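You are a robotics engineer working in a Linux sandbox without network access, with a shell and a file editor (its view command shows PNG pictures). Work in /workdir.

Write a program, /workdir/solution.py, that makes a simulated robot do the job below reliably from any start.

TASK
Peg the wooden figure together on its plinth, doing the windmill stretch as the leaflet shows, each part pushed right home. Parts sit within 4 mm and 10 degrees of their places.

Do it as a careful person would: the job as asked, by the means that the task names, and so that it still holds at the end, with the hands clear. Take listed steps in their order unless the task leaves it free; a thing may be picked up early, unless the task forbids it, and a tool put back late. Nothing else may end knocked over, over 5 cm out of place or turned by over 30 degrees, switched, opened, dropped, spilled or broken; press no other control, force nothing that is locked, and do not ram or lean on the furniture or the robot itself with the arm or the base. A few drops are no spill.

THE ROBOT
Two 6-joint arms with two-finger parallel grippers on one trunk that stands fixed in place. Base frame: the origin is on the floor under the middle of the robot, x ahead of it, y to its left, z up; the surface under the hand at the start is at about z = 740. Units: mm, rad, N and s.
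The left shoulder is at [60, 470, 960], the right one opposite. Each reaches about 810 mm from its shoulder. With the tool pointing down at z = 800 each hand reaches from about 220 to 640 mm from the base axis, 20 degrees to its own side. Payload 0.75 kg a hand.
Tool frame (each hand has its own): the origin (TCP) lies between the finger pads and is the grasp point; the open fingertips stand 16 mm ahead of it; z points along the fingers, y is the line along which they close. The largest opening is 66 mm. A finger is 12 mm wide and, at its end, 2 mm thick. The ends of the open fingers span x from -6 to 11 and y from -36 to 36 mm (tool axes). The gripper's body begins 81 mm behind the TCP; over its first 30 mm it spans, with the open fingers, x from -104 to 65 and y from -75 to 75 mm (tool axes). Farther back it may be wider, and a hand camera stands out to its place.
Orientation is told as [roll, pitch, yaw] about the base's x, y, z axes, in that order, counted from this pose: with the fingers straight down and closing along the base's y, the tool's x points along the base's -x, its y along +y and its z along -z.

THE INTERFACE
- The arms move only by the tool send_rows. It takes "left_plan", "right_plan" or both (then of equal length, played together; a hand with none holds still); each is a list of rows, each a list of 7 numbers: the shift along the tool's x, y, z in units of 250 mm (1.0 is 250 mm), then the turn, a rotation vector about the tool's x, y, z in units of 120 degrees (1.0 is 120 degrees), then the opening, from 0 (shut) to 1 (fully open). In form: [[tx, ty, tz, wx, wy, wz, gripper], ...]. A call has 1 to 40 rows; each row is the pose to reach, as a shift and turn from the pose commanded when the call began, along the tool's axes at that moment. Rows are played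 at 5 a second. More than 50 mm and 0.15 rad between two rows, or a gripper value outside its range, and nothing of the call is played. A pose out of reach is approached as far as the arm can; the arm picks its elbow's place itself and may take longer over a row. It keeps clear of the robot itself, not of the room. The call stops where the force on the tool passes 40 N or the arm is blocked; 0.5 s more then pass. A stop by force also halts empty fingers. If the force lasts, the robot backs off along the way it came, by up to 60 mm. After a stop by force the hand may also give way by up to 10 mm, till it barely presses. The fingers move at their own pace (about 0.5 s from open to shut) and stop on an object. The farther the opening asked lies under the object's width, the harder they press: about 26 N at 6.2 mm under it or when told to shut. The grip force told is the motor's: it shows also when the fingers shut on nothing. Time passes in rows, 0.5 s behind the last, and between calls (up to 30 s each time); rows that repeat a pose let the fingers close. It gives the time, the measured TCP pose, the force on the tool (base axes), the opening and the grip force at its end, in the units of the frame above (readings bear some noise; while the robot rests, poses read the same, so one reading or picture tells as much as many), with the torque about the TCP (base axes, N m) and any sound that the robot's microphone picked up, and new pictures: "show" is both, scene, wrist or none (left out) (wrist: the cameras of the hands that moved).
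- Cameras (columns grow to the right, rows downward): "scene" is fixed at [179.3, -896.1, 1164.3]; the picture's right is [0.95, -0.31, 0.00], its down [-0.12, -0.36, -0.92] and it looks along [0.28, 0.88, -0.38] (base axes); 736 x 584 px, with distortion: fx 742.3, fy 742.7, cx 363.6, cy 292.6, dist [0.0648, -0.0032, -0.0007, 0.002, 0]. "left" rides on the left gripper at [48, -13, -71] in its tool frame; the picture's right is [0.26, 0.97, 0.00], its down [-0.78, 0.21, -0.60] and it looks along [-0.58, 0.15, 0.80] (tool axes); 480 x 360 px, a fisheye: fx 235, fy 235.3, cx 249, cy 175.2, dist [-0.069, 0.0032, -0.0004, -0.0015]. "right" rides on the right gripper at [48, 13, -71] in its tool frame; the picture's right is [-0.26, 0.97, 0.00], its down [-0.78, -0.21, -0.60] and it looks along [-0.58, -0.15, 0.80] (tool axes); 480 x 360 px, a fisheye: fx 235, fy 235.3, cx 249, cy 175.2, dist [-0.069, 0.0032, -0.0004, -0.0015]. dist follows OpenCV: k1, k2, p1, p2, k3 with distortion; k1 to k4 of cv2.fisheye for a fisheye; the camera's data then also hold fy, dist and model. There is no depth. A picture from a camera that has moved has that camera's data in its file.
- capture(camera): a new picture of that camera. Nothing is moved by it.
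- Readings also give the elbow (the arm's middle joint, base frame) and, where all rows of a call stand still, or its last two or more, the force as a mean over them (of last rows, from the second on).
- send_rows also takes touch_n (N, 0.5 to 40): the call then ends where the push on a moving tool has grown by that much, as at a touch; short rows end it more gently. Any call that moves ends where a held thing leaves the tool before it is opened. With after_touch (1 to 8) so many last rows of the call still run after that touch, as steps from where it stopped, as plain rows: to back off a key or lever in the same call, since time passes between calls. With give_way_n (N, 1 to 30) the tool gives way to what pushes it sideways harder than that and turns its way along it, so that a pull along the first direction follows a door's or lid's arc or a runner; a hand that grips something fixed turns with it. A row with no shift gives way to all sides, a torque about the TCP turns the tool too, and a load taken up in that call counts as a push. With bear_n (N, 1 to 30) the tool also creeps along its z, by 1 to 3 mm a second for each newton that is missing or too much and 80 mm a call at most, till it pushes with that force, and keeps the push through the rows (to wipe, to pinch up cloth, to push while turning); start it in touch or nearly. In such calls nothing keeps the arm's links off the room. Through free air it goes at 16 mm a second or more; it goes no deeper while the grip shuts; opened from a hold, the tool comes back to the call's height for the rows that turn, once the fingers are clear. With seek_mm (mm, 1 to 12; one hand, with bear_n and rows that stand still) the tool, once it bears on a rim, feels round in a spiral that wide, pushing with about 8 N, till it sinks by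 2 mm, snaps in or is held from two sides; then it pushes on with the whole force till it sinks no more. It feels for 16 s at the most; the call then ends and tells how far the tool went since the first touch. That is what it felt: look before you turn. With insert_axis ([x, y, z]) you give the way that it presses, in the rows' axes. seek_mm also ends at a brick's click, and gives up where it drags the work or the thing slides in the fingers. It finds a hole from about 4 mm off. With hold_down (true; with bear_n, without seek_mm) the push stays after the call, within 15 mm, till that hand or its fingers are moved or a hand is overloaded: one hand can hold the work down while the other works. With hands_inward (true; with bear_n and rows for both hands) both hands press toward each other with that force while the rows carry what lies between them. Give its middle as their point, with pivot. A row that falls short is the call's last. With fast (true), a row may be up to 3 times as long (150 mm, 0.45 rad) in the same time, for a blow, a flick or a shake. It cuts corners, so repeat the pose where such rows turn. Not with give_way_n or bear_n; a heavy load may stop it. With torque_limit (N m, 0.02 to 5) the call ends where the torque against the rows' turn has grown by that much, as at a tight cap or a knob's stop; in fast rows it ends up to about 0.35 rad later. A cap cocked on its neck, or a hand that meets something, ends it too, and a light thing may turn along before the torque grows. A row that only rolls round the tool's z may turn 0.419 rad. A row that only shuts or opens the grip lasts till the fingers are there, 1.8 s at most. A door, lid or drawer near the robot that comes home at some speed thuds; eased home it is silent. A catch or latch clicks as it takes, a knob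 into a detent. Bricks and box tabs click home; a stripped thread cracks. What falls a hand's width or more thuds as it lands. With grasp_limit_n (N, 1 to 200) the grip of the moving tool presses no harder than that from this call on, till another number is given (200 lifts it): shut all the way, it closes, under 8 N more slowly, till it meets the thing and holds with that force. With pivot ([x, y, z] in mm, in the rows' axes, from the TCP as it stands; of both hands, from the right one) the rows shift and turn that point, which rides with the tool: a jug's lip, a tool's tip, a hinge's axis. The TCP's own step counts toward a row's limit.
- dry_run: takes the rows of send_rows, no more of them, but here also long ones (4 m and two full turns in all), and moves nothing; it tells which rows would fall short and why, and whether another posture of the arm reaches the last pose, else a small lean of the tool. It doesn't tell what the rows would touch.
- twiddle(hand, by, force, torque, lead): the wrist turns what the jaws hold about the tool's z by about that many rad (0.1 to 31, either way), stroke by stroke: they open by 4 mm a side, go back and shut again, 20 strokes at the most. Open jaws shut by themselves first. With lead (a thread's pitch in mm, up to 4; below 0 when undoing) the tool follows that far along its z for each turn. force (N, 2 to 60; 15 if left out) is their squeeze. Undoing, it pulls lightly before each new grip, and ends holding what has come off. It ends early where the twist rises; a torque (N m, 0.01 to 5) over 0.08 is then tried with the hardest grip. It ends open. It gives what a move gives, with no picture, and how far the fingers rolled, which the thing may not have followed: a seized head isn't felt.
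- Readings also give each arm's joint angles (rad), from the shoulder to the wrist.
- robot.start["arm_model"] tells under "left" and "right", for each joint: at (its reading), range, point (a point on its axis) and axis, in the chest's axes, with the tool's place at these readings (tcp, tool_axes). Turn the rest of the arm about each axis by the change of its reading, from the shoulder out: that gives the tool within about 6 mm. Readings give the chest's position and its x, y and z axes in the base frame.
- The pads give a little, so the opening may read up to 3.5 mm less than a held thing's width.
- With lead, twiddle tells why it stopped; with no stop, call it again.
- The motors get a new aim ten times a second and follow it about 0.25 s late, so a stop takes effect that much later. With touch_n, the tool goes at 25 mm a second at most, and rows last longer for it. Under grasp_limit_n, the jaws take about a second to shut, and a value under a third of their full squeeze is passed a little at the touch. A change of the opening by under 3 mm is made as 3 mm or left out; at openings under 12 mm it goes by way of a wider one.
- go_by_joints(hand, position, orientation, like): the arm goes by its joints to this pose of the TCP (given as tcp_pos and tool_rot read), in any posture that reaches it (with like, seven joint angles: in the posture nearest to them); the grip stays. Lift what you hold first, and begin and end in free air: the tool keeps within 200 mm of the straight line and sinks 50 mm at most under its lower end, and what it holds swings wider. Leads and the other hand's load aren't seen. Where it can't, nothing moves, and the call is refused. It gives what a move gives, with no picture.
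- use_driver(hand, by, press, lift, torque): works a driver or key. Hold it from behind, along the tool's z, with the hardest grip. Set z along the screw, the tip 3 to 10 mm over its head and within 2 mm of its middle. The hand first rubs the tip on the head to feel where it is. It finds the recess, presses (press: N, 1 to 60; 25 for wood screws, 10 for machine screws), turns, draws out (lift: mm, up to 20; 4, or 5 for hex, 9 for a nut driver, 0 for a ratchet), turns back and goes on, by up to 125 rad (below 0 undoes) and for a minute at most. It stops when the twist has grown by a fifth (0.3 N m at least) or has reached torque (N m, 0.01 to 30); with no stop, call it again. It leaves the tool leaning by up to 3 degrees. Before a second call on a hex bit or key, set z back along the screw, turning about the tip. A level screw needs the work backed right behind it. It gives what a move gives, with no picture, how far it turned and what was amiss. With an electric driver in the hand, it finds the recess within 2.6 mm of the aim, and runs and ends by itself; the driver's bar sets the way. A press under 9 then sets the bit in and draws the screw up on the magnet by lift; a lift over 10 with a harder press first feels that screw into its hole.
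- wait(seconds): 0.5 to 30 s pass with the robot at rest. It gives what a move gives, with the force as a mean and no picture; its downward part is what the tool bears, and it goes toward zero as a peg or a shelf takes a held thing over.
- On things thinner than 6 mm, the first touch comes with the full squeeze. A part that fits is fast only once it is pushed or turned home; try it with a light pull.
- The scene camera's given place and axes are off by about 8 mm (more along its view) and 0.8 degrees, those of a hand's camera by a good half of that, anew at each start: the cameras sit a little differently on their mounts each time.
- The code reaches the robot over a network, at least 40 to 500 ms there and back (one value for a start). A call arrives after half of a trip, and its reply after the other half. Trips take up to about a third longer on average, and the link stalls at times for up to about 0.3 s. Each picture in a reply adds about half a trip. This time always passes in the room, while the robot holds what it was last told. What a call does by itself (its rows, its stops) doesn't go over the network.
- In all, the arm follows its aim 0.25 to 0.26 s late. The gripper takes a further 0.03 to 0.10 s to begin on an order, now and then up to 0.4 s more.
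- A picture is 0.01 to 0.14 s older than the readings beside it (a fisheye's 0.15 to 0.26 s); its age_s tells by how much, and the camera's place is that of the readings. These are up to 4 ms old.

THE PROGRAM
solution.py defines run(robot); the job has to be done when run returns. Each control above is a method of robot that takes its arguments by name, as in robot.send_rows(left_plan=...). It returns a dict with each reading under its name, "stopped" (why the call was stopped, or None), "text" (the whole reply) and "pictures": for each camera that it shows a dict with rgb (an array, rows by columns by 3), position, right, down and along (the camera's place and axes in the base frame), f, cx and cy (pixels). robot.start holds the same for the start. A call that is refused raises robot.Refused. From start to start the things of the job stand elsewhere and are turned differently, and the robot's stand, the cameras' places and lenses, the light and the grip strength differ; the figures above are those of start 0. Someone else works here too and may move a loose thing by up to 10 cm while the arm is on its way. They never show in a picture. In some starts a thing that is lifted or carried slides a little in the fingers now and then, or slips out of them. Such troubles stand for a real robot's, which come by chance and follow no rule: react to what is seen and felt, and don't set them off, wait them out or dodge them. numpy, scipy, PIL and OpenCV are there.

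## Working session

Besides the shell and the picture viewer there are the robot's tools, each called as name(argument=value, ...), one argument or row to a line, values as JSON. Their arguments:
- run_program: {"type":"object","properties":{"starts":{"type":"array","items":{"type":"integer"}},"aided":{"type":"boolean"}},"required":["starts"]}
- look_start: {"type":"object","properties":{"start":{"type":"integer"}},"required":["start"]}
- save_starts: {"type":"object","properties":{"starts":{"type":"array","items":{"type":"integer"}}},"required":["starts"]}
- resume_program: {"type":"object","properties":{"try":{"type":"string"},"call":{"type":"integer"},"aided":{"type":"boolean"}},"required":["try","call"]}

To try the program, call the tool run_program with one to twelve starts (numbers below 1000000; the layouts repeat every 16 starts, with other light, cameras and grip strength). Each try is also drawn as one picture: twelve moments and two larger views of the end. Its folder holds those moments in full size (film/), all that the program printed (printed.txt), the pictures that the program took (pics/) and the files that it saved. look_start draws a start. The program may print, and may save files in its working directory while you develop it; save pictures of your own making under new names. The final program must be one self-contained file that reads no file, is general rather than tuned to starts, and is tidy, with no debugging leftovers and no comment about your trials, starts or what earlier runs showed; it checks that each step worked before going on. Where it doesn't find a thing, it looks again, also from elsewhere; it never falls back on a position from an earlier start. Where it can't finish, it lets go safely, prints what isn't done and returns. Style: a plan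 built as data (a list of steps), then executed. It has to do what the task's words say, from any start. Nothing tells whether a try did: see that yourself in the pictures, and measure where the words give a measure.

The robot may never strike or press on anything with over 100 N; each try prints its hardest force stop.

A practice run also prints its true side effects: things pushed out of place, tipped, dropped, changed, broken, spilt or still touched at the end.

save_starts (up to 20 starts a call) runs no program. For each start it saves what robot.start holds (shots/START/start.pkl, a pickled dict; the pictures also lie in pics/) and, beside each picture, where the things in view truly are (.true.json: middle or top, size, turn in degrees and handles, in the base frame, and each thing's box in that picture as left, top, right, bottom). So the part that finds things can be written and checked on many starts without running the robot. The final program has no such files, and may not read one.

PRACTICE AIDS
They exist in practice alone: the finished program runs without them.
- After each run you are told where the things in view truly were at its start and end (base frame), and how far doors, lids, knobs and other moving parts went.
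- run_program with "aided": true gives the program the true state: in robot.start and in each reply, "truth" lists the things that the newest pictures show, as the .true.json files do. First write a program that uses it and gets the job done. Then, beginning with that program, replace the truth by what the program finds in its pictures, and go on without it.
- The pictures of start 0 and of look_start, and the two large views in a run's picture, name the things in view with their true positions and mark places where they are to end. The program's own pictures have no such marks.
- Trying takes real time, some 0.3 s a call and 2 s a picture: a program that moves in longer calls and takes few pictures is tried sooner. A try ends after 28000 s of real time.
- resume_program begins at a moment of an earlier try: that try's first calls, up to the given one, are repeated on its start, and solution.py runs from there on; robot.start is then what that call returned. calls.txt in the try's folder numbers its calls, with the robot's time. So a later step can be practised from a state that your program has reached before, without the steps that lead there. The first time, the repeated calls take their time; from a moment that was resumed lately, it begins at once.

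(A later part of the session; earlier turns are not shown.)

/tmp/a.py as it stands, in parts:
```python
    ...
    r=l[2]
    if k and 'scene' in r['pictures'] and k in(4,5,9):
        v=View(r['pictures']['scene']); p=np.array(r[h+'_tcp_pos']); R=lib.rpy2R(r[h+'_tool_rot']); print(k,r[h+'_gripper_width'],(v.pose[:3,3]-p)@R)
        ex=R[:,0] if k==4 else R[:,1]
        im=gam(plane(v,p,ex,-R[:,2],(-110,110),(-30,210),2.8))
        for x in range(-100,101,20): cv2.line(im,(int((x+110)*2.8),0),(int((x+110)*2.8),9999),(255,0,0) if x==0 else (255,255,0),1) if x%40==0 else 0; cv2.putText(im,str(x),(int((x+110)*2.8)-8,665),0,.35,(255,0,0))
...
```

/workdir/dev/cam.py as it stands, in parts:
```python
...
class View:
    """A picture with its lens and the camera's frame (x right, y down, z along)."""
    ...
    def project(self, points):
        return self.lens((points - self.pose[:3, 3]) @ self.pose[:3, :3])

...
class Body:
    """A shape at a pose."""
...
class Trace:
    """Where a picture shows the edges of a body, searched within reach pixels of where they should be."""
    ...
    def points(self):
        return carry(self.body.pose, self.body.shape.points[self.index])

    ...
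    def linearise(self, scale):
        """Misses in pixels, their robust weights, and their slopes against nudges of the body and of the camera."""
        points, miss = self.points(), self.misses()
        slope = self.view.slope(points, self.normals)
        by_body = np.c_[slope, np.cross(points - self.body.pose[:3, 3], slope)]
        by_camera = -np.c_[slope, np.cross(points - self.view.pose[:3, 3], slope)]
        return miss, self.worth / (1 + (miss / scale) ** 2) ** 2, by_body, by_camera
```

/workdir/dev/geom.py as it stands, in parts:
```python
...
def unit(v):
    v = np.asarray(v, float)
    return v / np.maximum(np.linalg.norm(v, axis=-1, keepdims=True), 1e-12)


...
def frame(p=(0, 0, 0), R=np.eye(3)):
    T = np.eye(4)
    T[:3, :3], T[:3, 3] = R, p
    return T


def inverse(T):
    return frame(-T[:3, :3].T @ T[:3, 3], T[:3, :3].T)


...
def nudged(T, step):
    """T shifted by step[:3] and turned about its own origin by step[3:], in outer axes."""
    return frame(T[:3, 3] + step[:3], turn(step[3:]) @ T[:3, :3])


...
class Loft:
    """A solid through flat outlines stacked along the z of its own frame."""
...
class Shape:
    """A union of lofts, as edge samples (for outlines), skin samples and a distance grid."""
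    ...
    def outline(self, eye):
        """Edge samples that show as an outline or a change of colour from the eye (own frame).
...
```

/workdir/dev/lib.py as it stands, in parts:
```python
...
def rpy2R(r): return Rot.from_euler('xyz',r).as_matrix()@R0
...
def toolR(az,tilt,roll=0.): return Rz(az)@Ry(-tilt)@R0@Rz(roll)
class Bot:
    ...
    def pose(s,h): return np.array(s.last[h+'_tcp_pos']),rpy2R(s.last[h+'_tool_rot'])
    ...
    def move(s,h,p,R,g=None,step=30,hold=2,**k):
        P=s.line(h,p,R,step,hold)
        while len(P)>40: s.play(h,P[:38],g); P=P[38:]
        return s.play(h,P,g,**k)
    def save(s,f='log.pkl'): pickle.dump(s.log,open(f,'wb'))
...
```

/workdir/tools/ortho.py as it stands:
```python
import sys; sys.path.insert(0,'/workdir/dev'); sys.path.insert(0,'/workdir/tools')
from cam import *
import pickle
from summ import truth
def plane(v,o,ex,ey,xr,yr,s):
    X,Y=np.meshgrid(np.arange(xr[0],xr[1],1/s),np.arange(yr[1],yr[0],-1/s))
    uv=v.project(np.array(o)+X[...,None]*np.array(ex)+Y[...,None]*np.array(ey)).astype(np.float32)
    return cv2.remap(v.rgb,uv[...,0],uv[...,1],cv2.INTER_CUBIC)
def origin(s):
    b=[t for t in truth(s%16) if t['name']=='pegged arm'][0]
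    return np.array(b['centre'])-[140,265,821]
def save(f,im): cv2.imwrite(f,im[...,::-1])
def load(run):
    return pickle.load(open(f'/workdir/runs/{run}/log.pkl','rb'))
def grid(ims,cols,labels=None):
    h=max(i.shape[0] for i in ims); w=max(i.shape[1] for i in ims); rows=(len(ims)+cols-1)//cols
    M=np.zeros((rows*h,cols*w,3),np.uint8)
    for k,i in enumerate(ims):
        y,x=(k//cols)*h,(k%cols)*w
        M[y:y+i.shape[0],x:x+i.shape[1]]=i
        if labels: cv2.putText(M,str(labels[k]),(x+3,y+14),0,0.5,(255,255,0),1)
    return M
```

View /workdir/view/a.png

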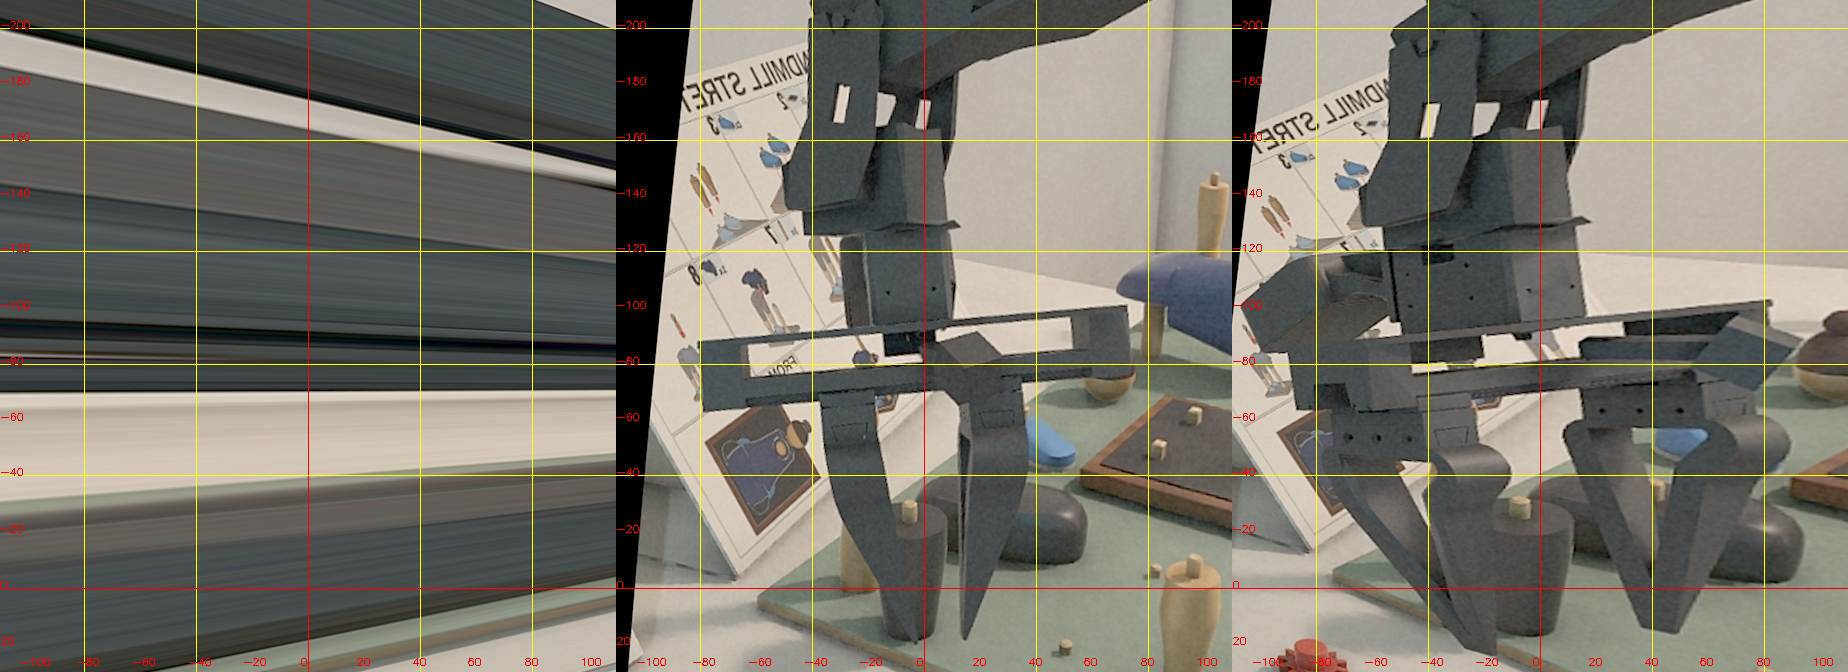

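View /workdir/view/b.png

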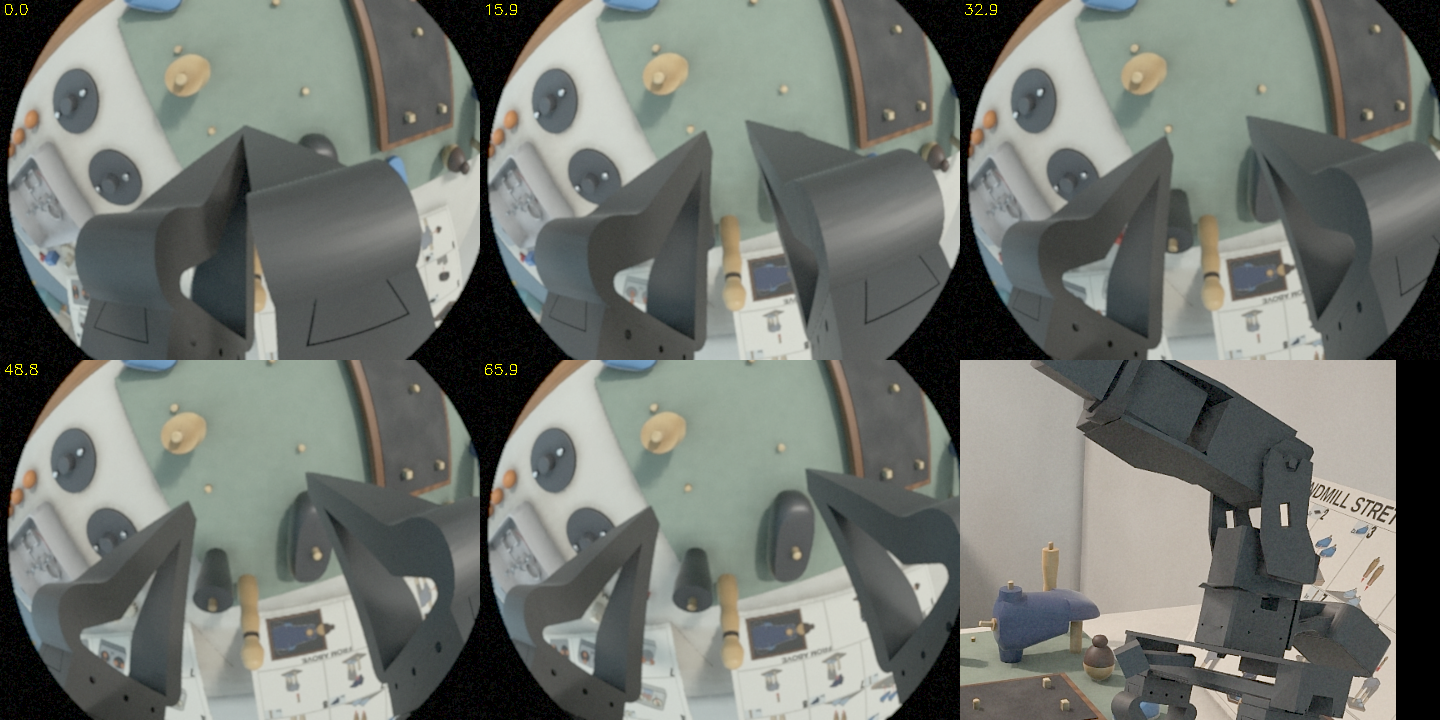

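```bash
cd /workdir && sed -i 's/k in(4,5,9)/k in(3,4,8)/; s/if k==4 else/if k==3 else/; s/(-110,110),(-30,210),2.8/(-110,110),(-30,210),2.8/' /tmp/a.py && python3 /tmp/a.py
```

```text
3 65.9 [   1.47047446 -447.00565554  -72.91441296]
4 0.0 [447.24932934  -3.31483948 -72.40082354]
8 65.9 [447.44799851  -0.8231775  -73.08365761]
[(0, ['scene', 'right', 'left']), (1, []), (2, []), (3, ['scene', 'right']), (4, ['scene', 'right']), (5, ['scene', 'right']), (6, ['scene', 'right']), (7, ['scene', 'right']), (8, ['scene', 'right']), (9, ['scene', 'right']), (10, ['right']), (11, ['right']), (12, ['right']), (13, ['right']), (14, ['right'])]
```

View /workdir/view/a.png

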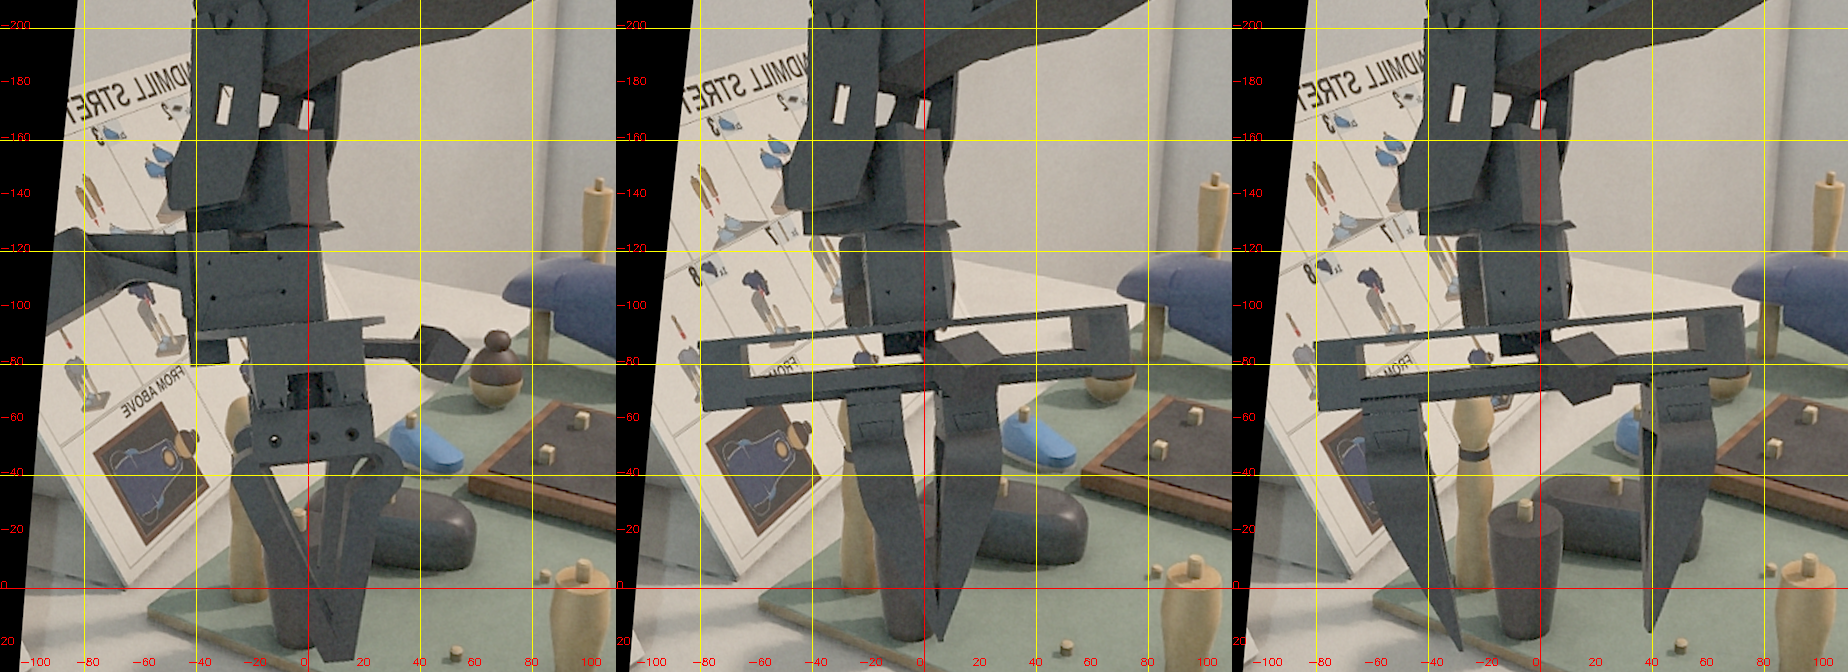

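```bash
cd /workdir && cat tools/fitshape.py | head -70; cat > tools/fingerfit.py <<'E'
from ba import *
import lib
from scipy.optimize import least_squares
ZF=[-66,-52,-47,-41,-35,-18,0,16]
F0=dict(xl=[-19,-19,-23,-26,-25,-17,-9,-3],xh=[22,22,26,28,27,20,14,8.5],yi=[5.5,4.5,4.2,3.8,3.5,2.3,1.1,0],yo=[25,25,26,26,25,21,11,2])
def finger(x,s):
    xl,xh,yi,yo=x.reshape(4,-1)
    O=[np.array([[b,d],[a,d],[a,c],[b,c]]) for a,b,c,d in zip(xl,xh,yi,yo)]
    if s<0: O=[(o*(1,-1))[::-1] for o in O]
    return [Loft(ZF,O,BLACK)]
def mount(h):
    s=1 if h=='right' else -1
    z=unit([-.58,-.15*s,.8]); 
    L=load('005_start1'); r=[l[2] for l in L[1:] if h in l[2]['pictures']]
    M=[]
    for q in r:
        v=View(q['pictures'][h]) if 0 else None; p=q['pictures'][h]
        M.append(inverse(frame(q[h+'_tcp_pos'],lib.rpy2R(q[h+'_tool_rot'])))@frame(p['position'],np.column_stack([p[k] for k in('right','down','along')])))
    M=np.mean(M,0); u,_,vt=np.linalg.svd(M[:3,:3]); return frame(M[:3,3],u@vt)
MO={h:mount(h) for h in('left','right')}
if __name__=='__main__':
    print(MO)
    x=np.concatenate([F0[k] for k in('xl','xh','yi','yo')]).astype(float)
    L=load('007_start0'); ims=[]
    for l in L[-5:]:
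        v=View(l[2]['pictures']['right']); v.pose=MO['right']; w=l[2]['right_gripper_width']
        im=cv2.resize(v.rgb,None,fx=1.3,fy=1.3)
        for s in(1,-1):
            S=Shape(finger(x,s),1.); i=S.outline(v.pose[:3,3]-[0,s*w/2,0])[0]
            for u in v.project(S.points[i]+[0,s*w/2,0])*1.3: cv2.circle(im,tuple(int(a) for a in u),1,(255,0,255))
        ims.append(im)
    save('view/a.png',grid(ims,3))
E
python3 tools/fingerfit.py
```

```text
import sys; sys.path.insert(0,'/workdir/tools')
from ba import *
import pshapes, copy, time
poses=pickle.load(open('/workdir/tools/poses.pkl','rb'))
bp=pickle.load(open('/workdir/tools/bp.pkl','rb')) if os.path.exists('/workdir/tools/bp.pkl') else {}
RUNS=sys.argv[2].split(',') if len(sys.argv)>2 else ['005_start1','005_start2','005_start14','005_start15','004_start1']
FIX={('peg','zz'),('plinth','top')}
names=[(k,a) for k in P for a in P[k] if (k,a) not in FIX]; idx={n:i for i,n in enumerate(names)}
def sig(k,a):
    if a=='taper': return .05
    if a in('n','cn') or (a[0]=='n' and a[1:].isdigit()) or (a[:2]=='cn'): return .2
    if k=='trunk' and a[0]=='t': return 5
    return 1.5
for reach in map(int,sys.argv[1].split(',')):
    pshapes._c.clear(); D={}
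    for k in P:
        if k=='peg': continue
        S=shape(k); D[k]=([],[])
        for n in names:
            if n[0] in(k,'peg'):
                e=sig(*n)*.01; P[n[0]][n[1]]+=e; S2=Shape(lofts(k),like=S); P[n[0]][n[1]]-=e
                D[k][0].append(idx[n]); D[k][1].append(((S2.points-S.points)/e).astype(np.float32))
        D[k]=(np.array(D[k][0]),np.stack(D[k][1],-1))
    NP=len(names); bidx={}; N=NP+4*130; H=np.zeros((N,N)); g=np.zeros(N); back=[]; stat={k:[] for k in P}; nominal={}
    for run in RUNS:
        for v in views(run):
            key=(run,v.hand,v.k); B=bodies(v.T,v.o)
            for b in B:
                b.key=(run.split('_')[1],b.kind,tuple(np.rint(b.pose[:2,3]/8)))
                nominal[b.key]=b.pose.copy(); b.pose=nudged(b.pose,bp.get(b.key,np.zeros(6)))
            if key in poses and poses[key][1]>.3*poses[key][2]: v.pose=poses[key][0]; n=register(v,B,v.told,np.array([12,12,12,.06,.06,.06]),(4,3))
            else: n=register(v,B,v.told,np.array([8,8,8,.05,.05,.05]))
            poses[key]=(v.pose,n[0],n[1])
            if n[0]<.35*n[1]: continue
            Hcc=np.diag(1/np.array([12,12,12,.06,.06,.06])**2); Hc=np.zeros((6,N)); gc=np.zeros(6)
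            for b in B:
                t=Trace(v,b,B,reach if b.kind in('trunk',) else min(reach,4))
                if not len(t.index): continue
                m,w,Jb,Jc=t.linearise(max(1.2,reach/2) if b.kind in('trunk','shoe','hip','head','arm','band') else 1.2); w=w/4
                stat[b.kind].append(m[t.worth>.3])
                cols,d=D[b.kind]; Js=np.einsum('ni,nik->nk',Jb[:,:3]@b.pose[:3,:3],d[t.index])
                if b.kind not in('board','plinth'):
                    j=NP+4*bidx.setdefault(b.key,len(bidx)); cols=np.r_[cols,j,j+1,j+2,j+3]; Js=np.c_[Js,Jb[:,[0,1,2,5]]]
                H[np.ix_(cols,cols)]+=Js.T@(Js*w[:,None]); g[cols]+=Js.T@(w*m); Hc[:,cols]+=Jc.T@(Js*w[:,None]); Hcc=Hcc+Jc.T@(Jc*w[:,None]); gc+=Jc.T@(w*m)
            K=np.linalg.inv(Hcc); H-=Hc.T@K@Hc; g-=Hc.T@K@gc; back.append((key,K,Hc,gc))
    pr=np.ones(N); pr[:NP]=[1/sig(*n)**2 for n in names]
    for key,j in bidx.items():
        s=np.array([.4,.4,.1,.006]) if key[1]!='trunk' else np.array([.1,.1,.1,.001]); pr[NP+4*j:NP+4*j+4]=1/s**2; g[NP+4*j:NP+4*j+4]+=bp.get(key,np.zeros(6))[[0,1,2,5]]/s**2
    x=-np.linalg.solve(H+np.diag(pr),g)*1.0
    for n,i in idx.items(): P[n[0]][n[1]]=round(float(P[n[0]][n[1]]+x[i]),3)
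    for key,j in bidx.items(): e=bp.setdefault(key,np.zeros(6)); e[[0,1,2,5]]+=x[NP+4*j:NP+4*j+4]
    for key,K,Hc,gc in back: poses[key]=(nudged(poses[key][0],-K@(gc+Hc@x)),)+poses[key][1:]
    print(reach,{k:round(float(np.median(abs(np.concatenate(s)))),2) for k,s in stat.items() if s},flush=True)
    json.dump(P,open('/workdir/tools/P.json','w')); pickle.dump(poses,open('/workdir/tools/poses.pkl','wb')); pickle.dump(bp,open('/workdir/tools/bp.pkl','wb'))
for k in P: print(k,{a:round(b,1) for a,b in P[k].items()})
{'left': array([[  0.26,  -0.78,  -0.58,  47.73],
       [  0.97,   0.21,   0.15, -13.19],
       [ -0.  ,  -0.6 ,   0.8 , -70.63],
       [  0.  ,   0.  ,   0.  ,   1.  ]]), 'right': array([[ -0.26,  -0.78,  -0.58,  47.35],
       [  0.97,  -0.2 ,  -0.15,  12.72],
       [  0.  ,  -0.6 ,   0.8 , -70.29],
       [  0.  ,   0.  ,   0.  ,   1.  ]])}
```

View /workdir/view/a.png

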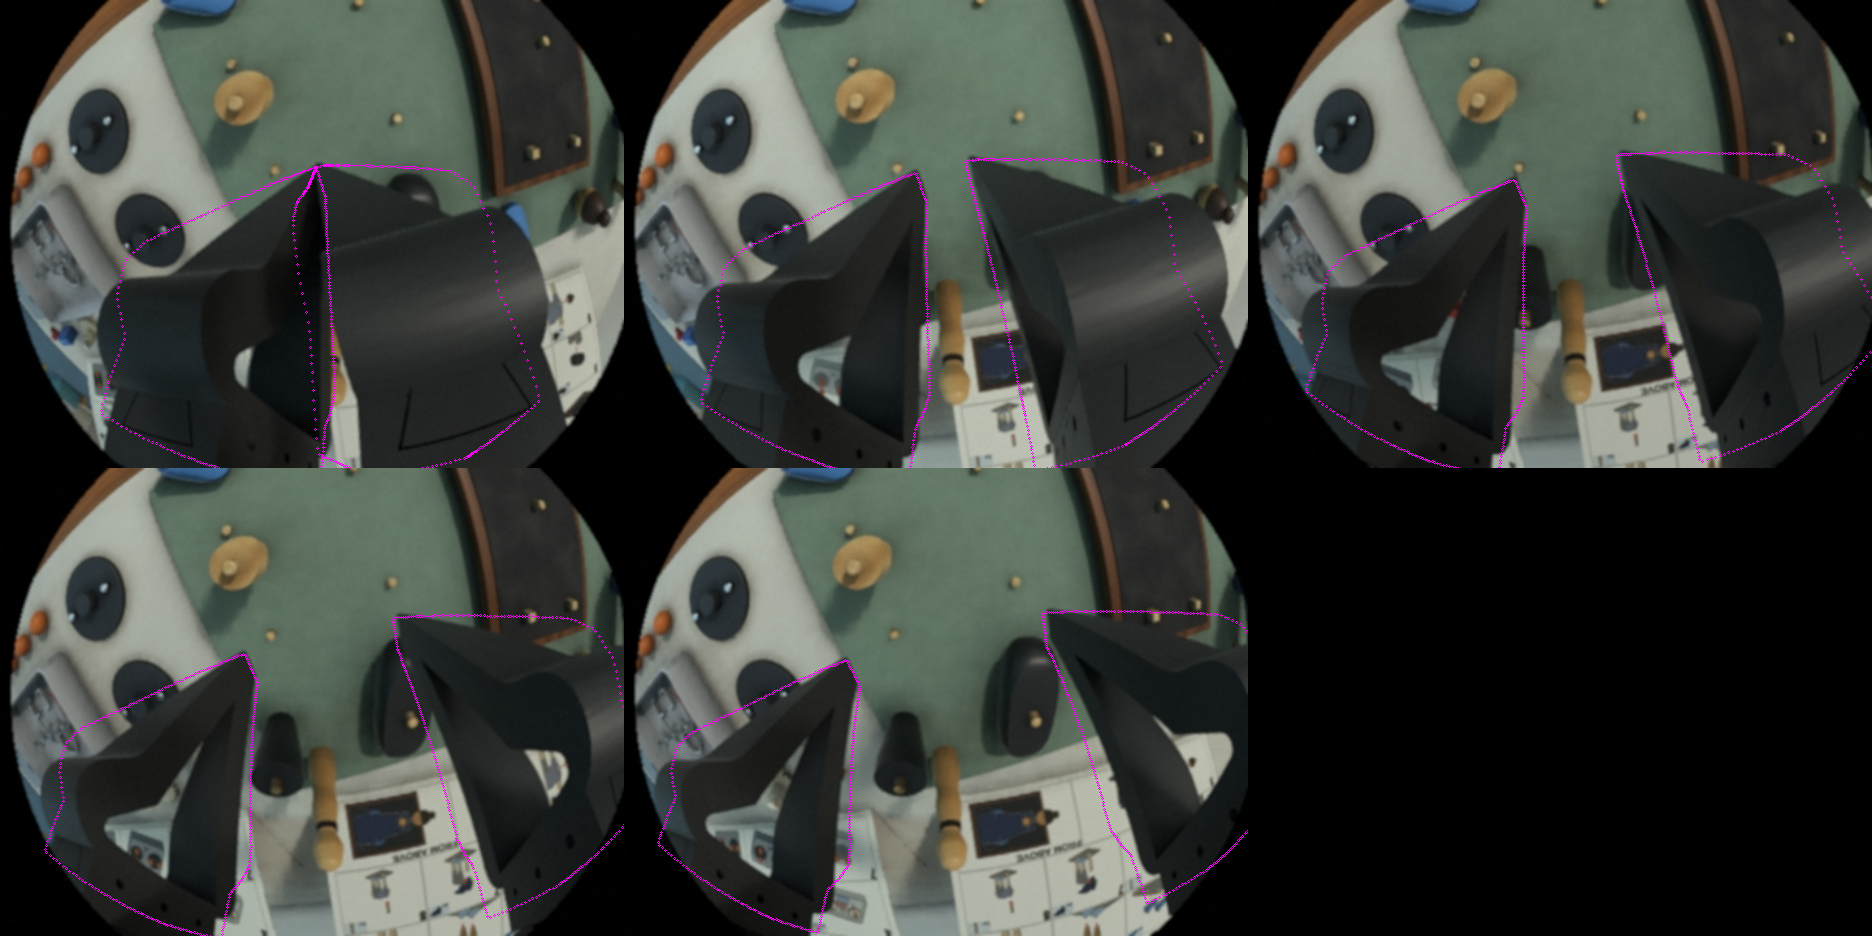

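```bash
cd /workdir && cat > solution.py <<'E'
import sys; sys.path.insert(0,'/workdir/dev')
from lib import *
def run(robot):
    b=Bot(robot)
    b.move('left',[300,450,1050],toolR(0,0))
    for h,p,R in (('right',[420,-400,930],toolR(0.2,0.1)),('left',[420,250,930],toolR(-.2,0.1))):
        b.move(h,np.add(p,[0,0,80]),R)
        for g in (1,.6,.3,.05):
            b.move(h,p,R,g=g,hold=4,show='wrist')
    b.save()
E
```

```text
(no output)
```

run_program(
  starts=[1,2,10,14,15],
)

```text
start 1: the program ran to its end; ended at 26 s after 11 calls; force stops 0; side effects: none; picture: runs/008_start1/film.png
truly, at the start (base frame, mm): toy shoe middle [440.0, 51.0, 766.0], turned -77.0 degrees; toy shoe middle [373.0, -437.0, 764.0], turned 177.0 degrees; figure shin middle [458.0, 124.0, 787.0], turned 134.0 degrees; figure shin middle [588.0, -378.0, 787.0], turned 146.0 degrees; figure thigh middle [369.0, 9.0, 789.0], turned -180.0 degrees; figure thigh middle [692.0, -135.0, 789.0], turned 75.0 degrees; hip block middle [617.0, -291.0, 771.0], turned -36.0 degrees; pegged arm middle [650.0, 140.0, 821.0], turned -90.0 degrees; figure trunk middle [598.0, 50.0, 807.0], turned -90.0 degrees; wristband arm middle [660.0, -380.0, 813.0], turned -90.0 degrees; figure head middle [380.0, -282.0, 780.0], turned -76.0 degrees; weighted plinth middle [510.0, -125.0, 763.0], turned -90.0 degrees; figure kit board middle [535.0, -125.0, 778.0], turned -90.0 degrees
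truly, at the end (base frame, mm): toy shoe middle [440.0, 51.0, 766.0], turned -77.0 degrees; toy shoe middle [373.0, -437.0, 764.0], turned 177.0 degrees; figure shin middle [458.0, 124.0, 787.0], turned 134.0 degrees; figure shin middle [588.0, -378.0, 787.0], turned 146.0 degrees; figure thigh middle [369.0, 9.0, 789.0], turned -180.0 degrees; figure thigh middle [692.0, -135.0, 789.0], turned 75.0 degrees; hip block middle [617.0, -291.0, 771.0], turned -36.0 degrees; pegged arm middle [650.0, 140.0, 821.0], turned -90.0 degrees; figure trunk middle [598.0, 50.0, 807.0], turned -90.0 degrees; wristband arm middle [660.0, -380.0, 813.0], turned -90.0 degrees; figure head middle [380.0, -282.0, 780.0], turned -76.0 degrees; kneading disc middle [420.0, -525.0, 751.0], turned -90.0 degrees; kneading disc middle [538.0, -525.0, 751.0], turned -90.0 degrees; massage knob middle [391.0, -620.0, 753.0], turned 90.0 degrees; idler gear middle [645.0, -510.0, 750.0], turned -90.0 degrees; massage knob middle [391.0, -680.0, 753.0], turned 90.0 degrees

start 2: the program ran to its end; ended at 23 s after 11 calls; force stops 0; side effects: none; picture: runs/008_start2/film.png
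truly, at the start (base frame, mm): toy shoe middle [361.0, -4.0, 766.0], turned 36.0 degrees; toy shoe middle [276.0, -243.0, 766.0], turned -169.0 degrees; figure shin middle [503.0, 110.0, 787.0], turned 5.0 degrees; figure shin middle [337.0, -311.0, 787.0], turned 165.0 degrees; figure thigh middle [392.0, 118.0, 789.0], turned 145.0 degrees; figure thigh middle [424.0, -465.0, 789.0], turned -139.0 degrees; hip block middle [549.0, -339.0, 771.0], turned -111.0 degrees; pegged arm middle [550.0, 90.0, 821.0], turned -90.0 degrees; figure trunk middle [498.0, 0.0, 807.0], turned -90.0 degrees; wristband arm middle [560.0, -430.0, 813.0], turned -90.0 degrees; figure head middle [549.0, -166.0, 780.0], turned 129.0 degrees; weighted plinth middle [410.0, -175.0, 763.0], turned -90.0 degrees; figure kit board middle [435.0, -175.0, 778.0], turned -90.0 degrees; kneading disc middle [438.0, -575.0, 751.0], turned -90.0 degrees; kneading disc middle [320.0, -575.0, 751.0], turned -90.0 degrees; figure leaflet middle [767.0, -112.0, 873.0], turned -78.0 degrees
truly, at the end (base frame, mm): toy shoe middle [361.0, -4.0, 766.0], turned 36.0 degrees; toy shoe middle [276.0, -243.0, 766.0], turned -169.0 degrees; figure shin middle [503.0, 110.0, 787.0], turned 5.0 degrees; figure shin middle [337.0, -311.0, 787.0], turned 165.0 degrees; figure thigh middle [392.0, 118.0, 789.0], turned 145.0 degrees; figure thigh middle [424.0, -465.0, 789.0], turned -139.0 degrees; hip block middle [549.0, -339.0, 771.0], turned -111.0 degrees; pegged arm middle [550.0, 90.0, 821.0], turned -90.0 degrees; figure trunk middle [498.0, 0.0, 807.0], turned -90.0 degrees; wristband arm middle [560.0, -430.0, 813.0], turned -90.0 degrees; figure head middle [549.0, -166.0, 780.0], turned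 129.0 degrees; kneading disc middle [438.0, -575.0, 751.0], turned -90.0 degrees; idler gear middle [545.0, -560.0, 750.0], turned -90.0 degrees; kneading disc middle [320.0, -575.0, 751.0], turned -90.0 degrees; weighted plinth middle [410.0, -175.0, 763.0], turned -90.0 degrees; figure kit board middle [435.0, -175.0, 778.0], turned -90.0 degrees

start 10: the program ran to its end; ended at 23 s after 11 calls; force stops 0; side effects: none; picture: runs/008_start10/film.png
truly, at the start (base frame, mm): toy shoe middle [325.0, 51.0, 766.0], turned 73.0 degrees; toy shoe middle [402.0, -294.0, 766.0], turned 5.0 degrees; figure shin middle [426.0, 196.0, 787.0], turned -46.0 degrees; figure shin middle [534.0, -373.0, 787.0], turned -87.0 degrees; figure thigh middle [525.0, 202.0, 789.0], turned -98.0 degrees; figure thigh middle [338.0, -323.0, 789.0], turned 38.0 degrees; hip block middle [583.0, -228.0, 771.0], turned 175.0 degrees; pegged arm middle [600.0, 190.0, 821.0], turned -90.0 degrees; figure trunk middle [548.0, 100.0, 807.0], turned -90.0 degrees; wristband arm middle [610.0, -330.0, 813.0], turned -90.0 degrees; figure head middle [416.0, 66.0, 780.0], turned -52.0 degrees; weighted plinth middle [460.0, -75.0, 763.0], turned -90.0 degrees; figure kit board middle [485.0, -75.0, 778.0], turned -90.0 degrees; kneading disc middle [370.0, -475.0, 751.0], turned -90.0 degrees
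truly, at the end (base frame, mm): toy shoe middle [325.0, 51.0, 766.0], turned 73.0 degrees; toy shoe middle [402.0, -294.0, 766.0], turned 5.0 degrees; figure shin middle [426.0, 196.0, 787.0], turned -46.0 degrees; figure thigh middle [525.0, 202.0, 789.0], turned -98.0 degrees; figure thigh middle [338.0, -323.0, 789.0], turned 38.0 degrees; hip block middle [583.0, -228.0, 771.0], turned 175.0 degrees; pegged arm middle [600.0, 190.0, 821.0], turned -90.0 degrees; figure trunk middle [548.0, 100.0, 807.0], turned -90.0 degrees; wristband arm middle [610.0, -330.0, 813.0], turned -90.0 degrees; figure head middle [416.0, 66.0, 780.0], turned -52.0 degrees; kneading disc middle [370.0, -475.0, 751.0], turned -90.0 degrees; kneading disc middle [488.0, -475.0, 751.0], turned -90.0 degrees; massage knob middle [341.0, -570.0, 753.0], turned 90.0 degrees; idler gear middle [595.0, -460.0, 750.0], turned -90.0 degrees; drive gear middle [600.0, -550.0, 761.0], turned -90.0 degrees; massage knob middle [341.0, -630.0, 753.0], turned 90.0 degrees

start 14: the program ran to its end; ended at 23 s after 11 calls; force stops 0; side effects: none; picture: runs/008_start14/film.png
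truly, at the start (base frame, mm): toy shoe middle [596.0, -109.0, 766.0], turned 155.0 degrees; toy shoe middle [277.0, -402.0, 766.0], turned 13.0 degrees; figure shin middle [367.0, 165.0, 787.0], turned 112.0 degrees; figure shin middle [462.0, -313.0, 787.0], turned -81.0 degrees; figure thigh middle [478.0, 150.0, 789.0], turned -25.0 degrees; figure thigh middle [374.0, -492.0, 759.0], turned -7.0 degrees; hip block middle [545.0, -255.0, 771.0], turned -2.0 degrees; pegged arm middle [550.0, 140.0, 821.0], turned -90.0 degrees; figure trunk middle [439.0, 34.0, 789.0], turned 84.0 degrees; wristband arm middle [560.0, -380.0, 813.0], turned -90.0 degrees; figure head middle [312.0, 3.0, 780.0], turned -52.0 degrees; weighted plinth middle [410.0, -125.0, 763.0], turned -90.0 degrees; figure kit board middle [435.0, -125.0, 778.0], turned -90.0 degrees
truly, at the end (base frame, mm): toy shoe middle [596.0, -109.0, 766.0], turned 155.0 degrees; toy shoe middle [277.0, -402.0, 766.0], turned 13.0 degrees; figure shin middle [367.0, 165.0, 787.0], turned 112.0 degrees; figure shin middle [462.0, -313.0, 787.0], turned -81.0 degrees; figure thigh middle [478.0, 150.0, 789.0], turned -25.0 degrees; figure thigh middle [374.0, -492.0, 759.0], turned -7.0 degrees; hip block middle [545.0, -255.0, 771.0], turned -2.0 degrees; pegged arm middle [550.0, 140.0, 821.0], turned -90.0 degrees; figure trunk middle [439.0, 34.0, 789.0], turned 84.0 degrees; wristband arm middle [560.0, -380.0, 813.0], turned -90.0 degrees; figure head middle [312.0, 3.0, 780.0], turned -52.0 degrees; kneading disc middle [439.0, -525.0, 751.0], turned -90.0 degrees; kneading disc middle [319.0, -526.0, 751.0], turned -91.0 degrees; idler gear middle [545.0, -510.0, 750.0], turned -90.0 degrees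; drive gear middle [550.0, -600.0, 761.0], turned -90.0 degrees; massage knob middle [291.0, -620.0, 753.0], turned 90.0 degrees

start 15: the program ran to its end; ended at 25 s after 11 calls; force stops 0; side effects: none; picture: runs/008_start15/film.png
truly, at the start (base frame, mm): toy shoe middle [360.0, 94.0, 766.0], turned 5.0 degrees; toy shoe middle [423.0, -417.0, 766.0], turned -2.0 degrees; figure shin middle [435.0, 32.0, 787.0], turned -92.0 degrees; figure shin middle [331.0, -168.0, 787.0], turned -113.0 degrees; figure thigh middle [651.0, 137.0, 789.0], turned -89.0 degrees; figure thigh middle [405.0, -240.0, 789.0], turned -163.0 degrees; hip block middle [536.0, -274.0, 771.0], turned 87.0 degrees; pegged arm middle [600.0, 140.0, 821.0], turned -90.0 degrees; figure trunk middle [548.0, 50.0, 807.0], turned -90.0 degrees; wristband arm middle [610.0, -380.0, 813.0], turned -90.0 degrees; figure head middle [623.0, -127.0, 780.0], turned -10.0 degrees; weighted plinth middle [460.0, -125.0, 763.0], turned -90.0 degrees; figure kit board middle [485.0, -125.0, 778.0], turned -90.0 degrees; kneading disc middle [370.0, -525.0, 751.0], turned -90.0 degrees; kneading disc middle [488.0, -525.0, 751.0], turned -90.0 degrees
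truly, at the end (base frame, mm): toy shoe middle [360.0, 94.0, 766.0], turned 5.0 degrees; toy shoe middle [423.0, -417.0, 766.0], turned -2.0 degrees; figure shin middle [435.0, 32.0, 787.0], turned -92.0 degrees; figure shin middle [331.0, -168.0, 787.0], turned -113.0 degrees; figure thigh middle [651.0, 137.0, 789.0], turned -89.0 degrees; figure thigh middle [405.0, -240.0, 789.0], turned -163.0 degrees; hip block middle [536.0, -274.0, 771.0], turned 87.0 degrees; pegged arm middle [600.0, 140.0, 821.0], turned -90.0 degrees; figure trunk middle [548.0, 50.0, 807.0], turned -90.0 degrees; wristband arm middle [610.0, -380.0, 813.0], turned -90.0 degrees; figure head middle [623.0, -127.0, 780.0], turned -10.0 degrees; kneading disc middle [370.0, -525.0, 751.0], turned -90.0 degrees; kneading disc middle [488.0, -525.0, 751.0], turned -90.0 degrees; idler gear middle [595.0, -510.0, 750.0], turned -90.0 degrees; massage knob middle [341.0, -620.0, 753.0], turned 90.0 degrees; drive gear middle [600.0, -600.0, 761.0], turned -90.0 degrees
```

```bash
cd /workdir && cat > tools/fingerfit2.py <<'E'
from fingerfit import *
import fingerfit
ZF[:]=[-70,-52,-48,-43,-38,-33,-25,-10,3,16]
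F0=dict(xl=[-19,-19,-22,-25,-25,-24,-20,-14,-8,-3],xh=[22,22,26,28,28,25,21,16,12,8.5],yi=[5.5,4.5,4.2,3.9,3.6,3.3,2.8,1.8,.9,0],yo=[26,26,26,26,25,23,20,13,7,2])
x0=np.concatenate([F0[k] for k in('xl','xh','yi','yo')]).astype(float); x=x0.copy(); NP=len(x); n=len(ZF)
V=[]
for run in ['007_start0']+['008_start%d'%s for s in(1,2,10,14,15)]:
    for l in load(run)[1:]:
        for h in('left','right'):
            if h in l[2]['pictures'] and 'scene' not in l[2]['pictures']:
                v=View(l[2]['pictures'][h]); v.w=l[2][h+'_gripper_width']; v.key=(run,h); V.append(v)
keys=sorted({v.key for v in V}); mo={k:MO[k[1]].copy() for k in keys}
sig=np.r_[[2.5]*3,[.008]*3]
D2=np.zeros((n-2,n))
for i in range(n-2):
    a,b=ZF[i+1]-ZF[i],ZF[i+2]-ZF[i+1]; D2[i,i:i+3]=1/a,-1/a-1/b,1/b
for reach in (25,18,12,8,6,4,4,3,3,3):
    S={s:Shape(finger(x,s),1.) for s in(1,-1)}; dS={}
    for s in S:
        dS[s]=np.stack([(Shape(finger(x+np.eye(NP)[i]*.01,s),1.,like=S[s]).points-S[s].points)/.01 for i in range(NP)],-1)
    N=NP+6*len(keys); H=np.zeros((N,N)); g=np.zeros(N); ms=[]
    for v in V:
        v.pose=mo[v.key]; B=[Body(s,S[s],frame([0,s*v.w/2,0])) for s in S]
        for b in B:
            t=Trace(v,b,B,reach); m,w,Jb,Jc=t.linearise(max(1.,reach/2.5)); w=w/(4+reach**2/2); w*=t.points()[:,2]>-66
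            ms.append(m[t.worth>.3]); j=NP+6*keys.index(v.key); cols=np.r_[np.arange(NP),j+np.arange(6)]
            J=np.c_[np.einsum('ni,nik->nk',Jb[:,:3],dS[b.kind][t.index]),Jc]; H[np.ix_(cols,cols)]+=J.T@(J*w[:,None]); g[cols]+=J.T@(w*m)
    pr=np.ones(NP)/4**2; pr[[n-1,2*n-1,3*n-1,4*n-1]]=1/1.**2; pr[3*n-1]=1/.3**2
    H[:NP,:NP]+=np.diag(pr); g[:NP]+=pr*(x-x0)
    for k in range(4):
        A=D2/.15; sl=slice(k*n,k*n+n); H[sl,sl]+=A.T@A; g[sl]+=A.T@A@(x-x0)[sl]
    for i,k in enumerate(keys):
        sl=slice(NP+6*i,NP+6*i+6); H[sl,sl]+=np.diag(1/sig**2); g[sl]+=gap(mo[k],MO[k[1]])/sig**2
    d=-np.linalg.solve(H,g); x+=d[:NP]
    for i,k in enumerate(keys): mo[k]=nudged(mo[k],d[NP+6*i:NP+6*i+6])
    print(reach,np.median(abs(np.concatenate(ms))))
print(x.reshape(4,-1))
for k in keys: print(k,gap(mo[k],MO[k[1]])*[1,1,1,57,57,57])
pickle.dump((ZF,x,mo),open('/workdir/tools/finger.pkl','wb'))
ims=[]
for v in V[5:13:1][::2]+V[13:21:3]+V[-8::4]:
    v.pose=mo[v.key]; im=cv2.resize(v.rgb,None,fx=1.3,fy=1.3)
    for s in(1,-1):
        S=Shape(finger(x,s),1.); i=S.outline(v.pose[:3,3]-[0,s*v.w/2,0])[0]
        for u in (v.project(S.points[i]+[0,s*v.w/2,0])+.5)*1.3: cv2.circle(im,tuple(int(a) for a in u),0,(255,0,255))
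    ims.append(im)
save('/workdir/view/a.png',grid(ims,3))
E
cd tools && time python3 fingerfit2.py && python3 armfit.py | grep -A1 -E "raw|  2 " | grep -E "raw|dq"
```

```text
25 7.413470696456377
18 2.9615234261829313
12 1.4046794598524373
8 0.815590677555184
6 0.583162147558141
4 0.47042279262887543
4 0.4125291223812758
3 0.3672576003270988
3 0.34395511637855547
3 0.32608427640487303
[[-18.84 -23.32 -25.26 -25.07 -22.6  -20.65 -17.25 -12.21  -7.16  -1.55]
 [ 17.27  22.76  26.53  26.31  24.84  20.9   16.61  13.53  11.04   8.84]
 [  9.49   6.77   6.51   6.62   5.87   5.29   4.31   2.9    1.49  -0.39]
 [ 24.76  27.65  27.29  26.14  24.72  23.05  21.16  14.75   8.68   2.11]]
('007_start0', 'right') [-2.39 -1.33  3.64 -0.09  0.01 -0.05]
('008_start1', 'left') [-1.23 -0.22 -0.09 -0.49  0.27  0.21]
('008_start1', 'right') [-0.24 -2.01  3.64  0.03 -0.39  0.16]
('008_start10', 'left') [ 0.87 -0.48  3.77 -0.26 -0.05 -0.19]
('008_start10', 'right') [ 4.24  0.16 -1.91  0.1   0.01 -0.17]
('008_start14', 'left') [ 3.    3.95  0.11 -0.61 -0.19  0.15]
('008_start14', 'right') [ 0.88  4.8   1.7   0.26  0.11 -0.22]
('008_start15', 'left') [-1.9   0.57 -0.61 -0.32 -0.23  0.04]
('008_start15', 'right') [ 1.84  1.88 -1.1   0.25 -0.11 -0.23]
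('008_start2', 'left') [-3.26  2.37  0.29 -0.06  0.25 -0.01]
('008_start2', 'right') [-6.53  0.28  6.19 -0.64  0.42 -0.3 ]
004_start1 left 37 raw [2.65 1.99 2.09 2.96 2.57 3.5 ]
   2 [0.59 0.7  0.7  0.1  0.12 0.07] dq [-1.15 -0.01  0.2   3.1  -0.36  1.9 ] m [-0.61  2.19 -2.09] [0.38 0.36 0.52] 
004_start1 right 28 raw [1.89 1.12 1.49 1.19 0.74 0.81]
   2 [0.61 0.42 0.83 0.08 0.08 0.09] dq [ 0.45  0.33 -0.3  -1.34  0.63 -0.1 ] m [-1.75 -0.12  0.99] [-0.4  -0.02  0.05] 
004_start2 left 35 raw [1.92 1.96 3.5  2.01 1.77 3.7 ]
   2 [1.21 1.58 0.79 0.19 0.13 0.12] dq [ 0.53 -1.06  0.78 -1.94 -0.81 -2.74] m [2.13 1.2  0.97] [ 0.11  0.21 -0.23] 
004_start2 right 46 raw [ 4.5  10.51  3.97  1.49  2.38  1.12]
   2 [2.48 2.5  1.18 0.18 0.38 0.16] dq [ 1.2  -1.17  1.25 -1.36 -2.54  1.4 ] m [ 3.6  -0.03  5.54] [-0.28  0.12  0.08] 
004_start10 left 23 raw [2.26 4.96 2.51 0.89 0.97 0.53]
   2 [1.06 0.77 0.84 0.18 0.21 0.17] dq [ 0.79  0.57 -2.02 -0.76  1.27  1.2 ] m [-0.78 -1.43  0.07] [-0.18  0.27  0.38] 
004_start10 right 22 raw [4.13 3.98 4.59 0.57 0.53 1.  ]
   2 [2.59 1.34 1.22 0.2  0.28 0.19] dq [ 0.28  0.05  2.25 -0.87  0.17  1.24] m [-1.19 -0.95 -6.72] [ 0.17 -0.03  0.17] 
005_start14 right 22 raw [5.8  4.2  2.33 1.   0.7  0.92]
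   2 [0.62 0.59 0.58 0.09 0.1  0.15] dq [-0.16 -0.72  0.71  0.67 -1.41  0.46] m [ 4.48 -1.59 -2.9 ] [ 0.06 -0.11 -0.22] 
005_start15 left 12 raw [6.48 4.18 4.02 2.87 1.81 2.45]
   2 [0.75 1.78 0.6  0.23 0.1  0.08] dq [-0.02  0.51 -0.18  1.35  3.21  1.94] m [ 0.67  5.61 -0.46] [-0.04  0.13  0.28] 
005_start15 right 22 raw [6.15 9.28 2.63 3.82 2.65 2.28]
   2 [1.03 0.51 1.18 0.19 0.12 0.07] dq [ 1.99  0.42 -0.47 -5.86  1.67  3.5 ] m [ 2.01  1.75 -4.38] [-0.02 -0.54 -0.14] 
real	0m5.564s
user	0m7.133s
sys	0m0.416s
```

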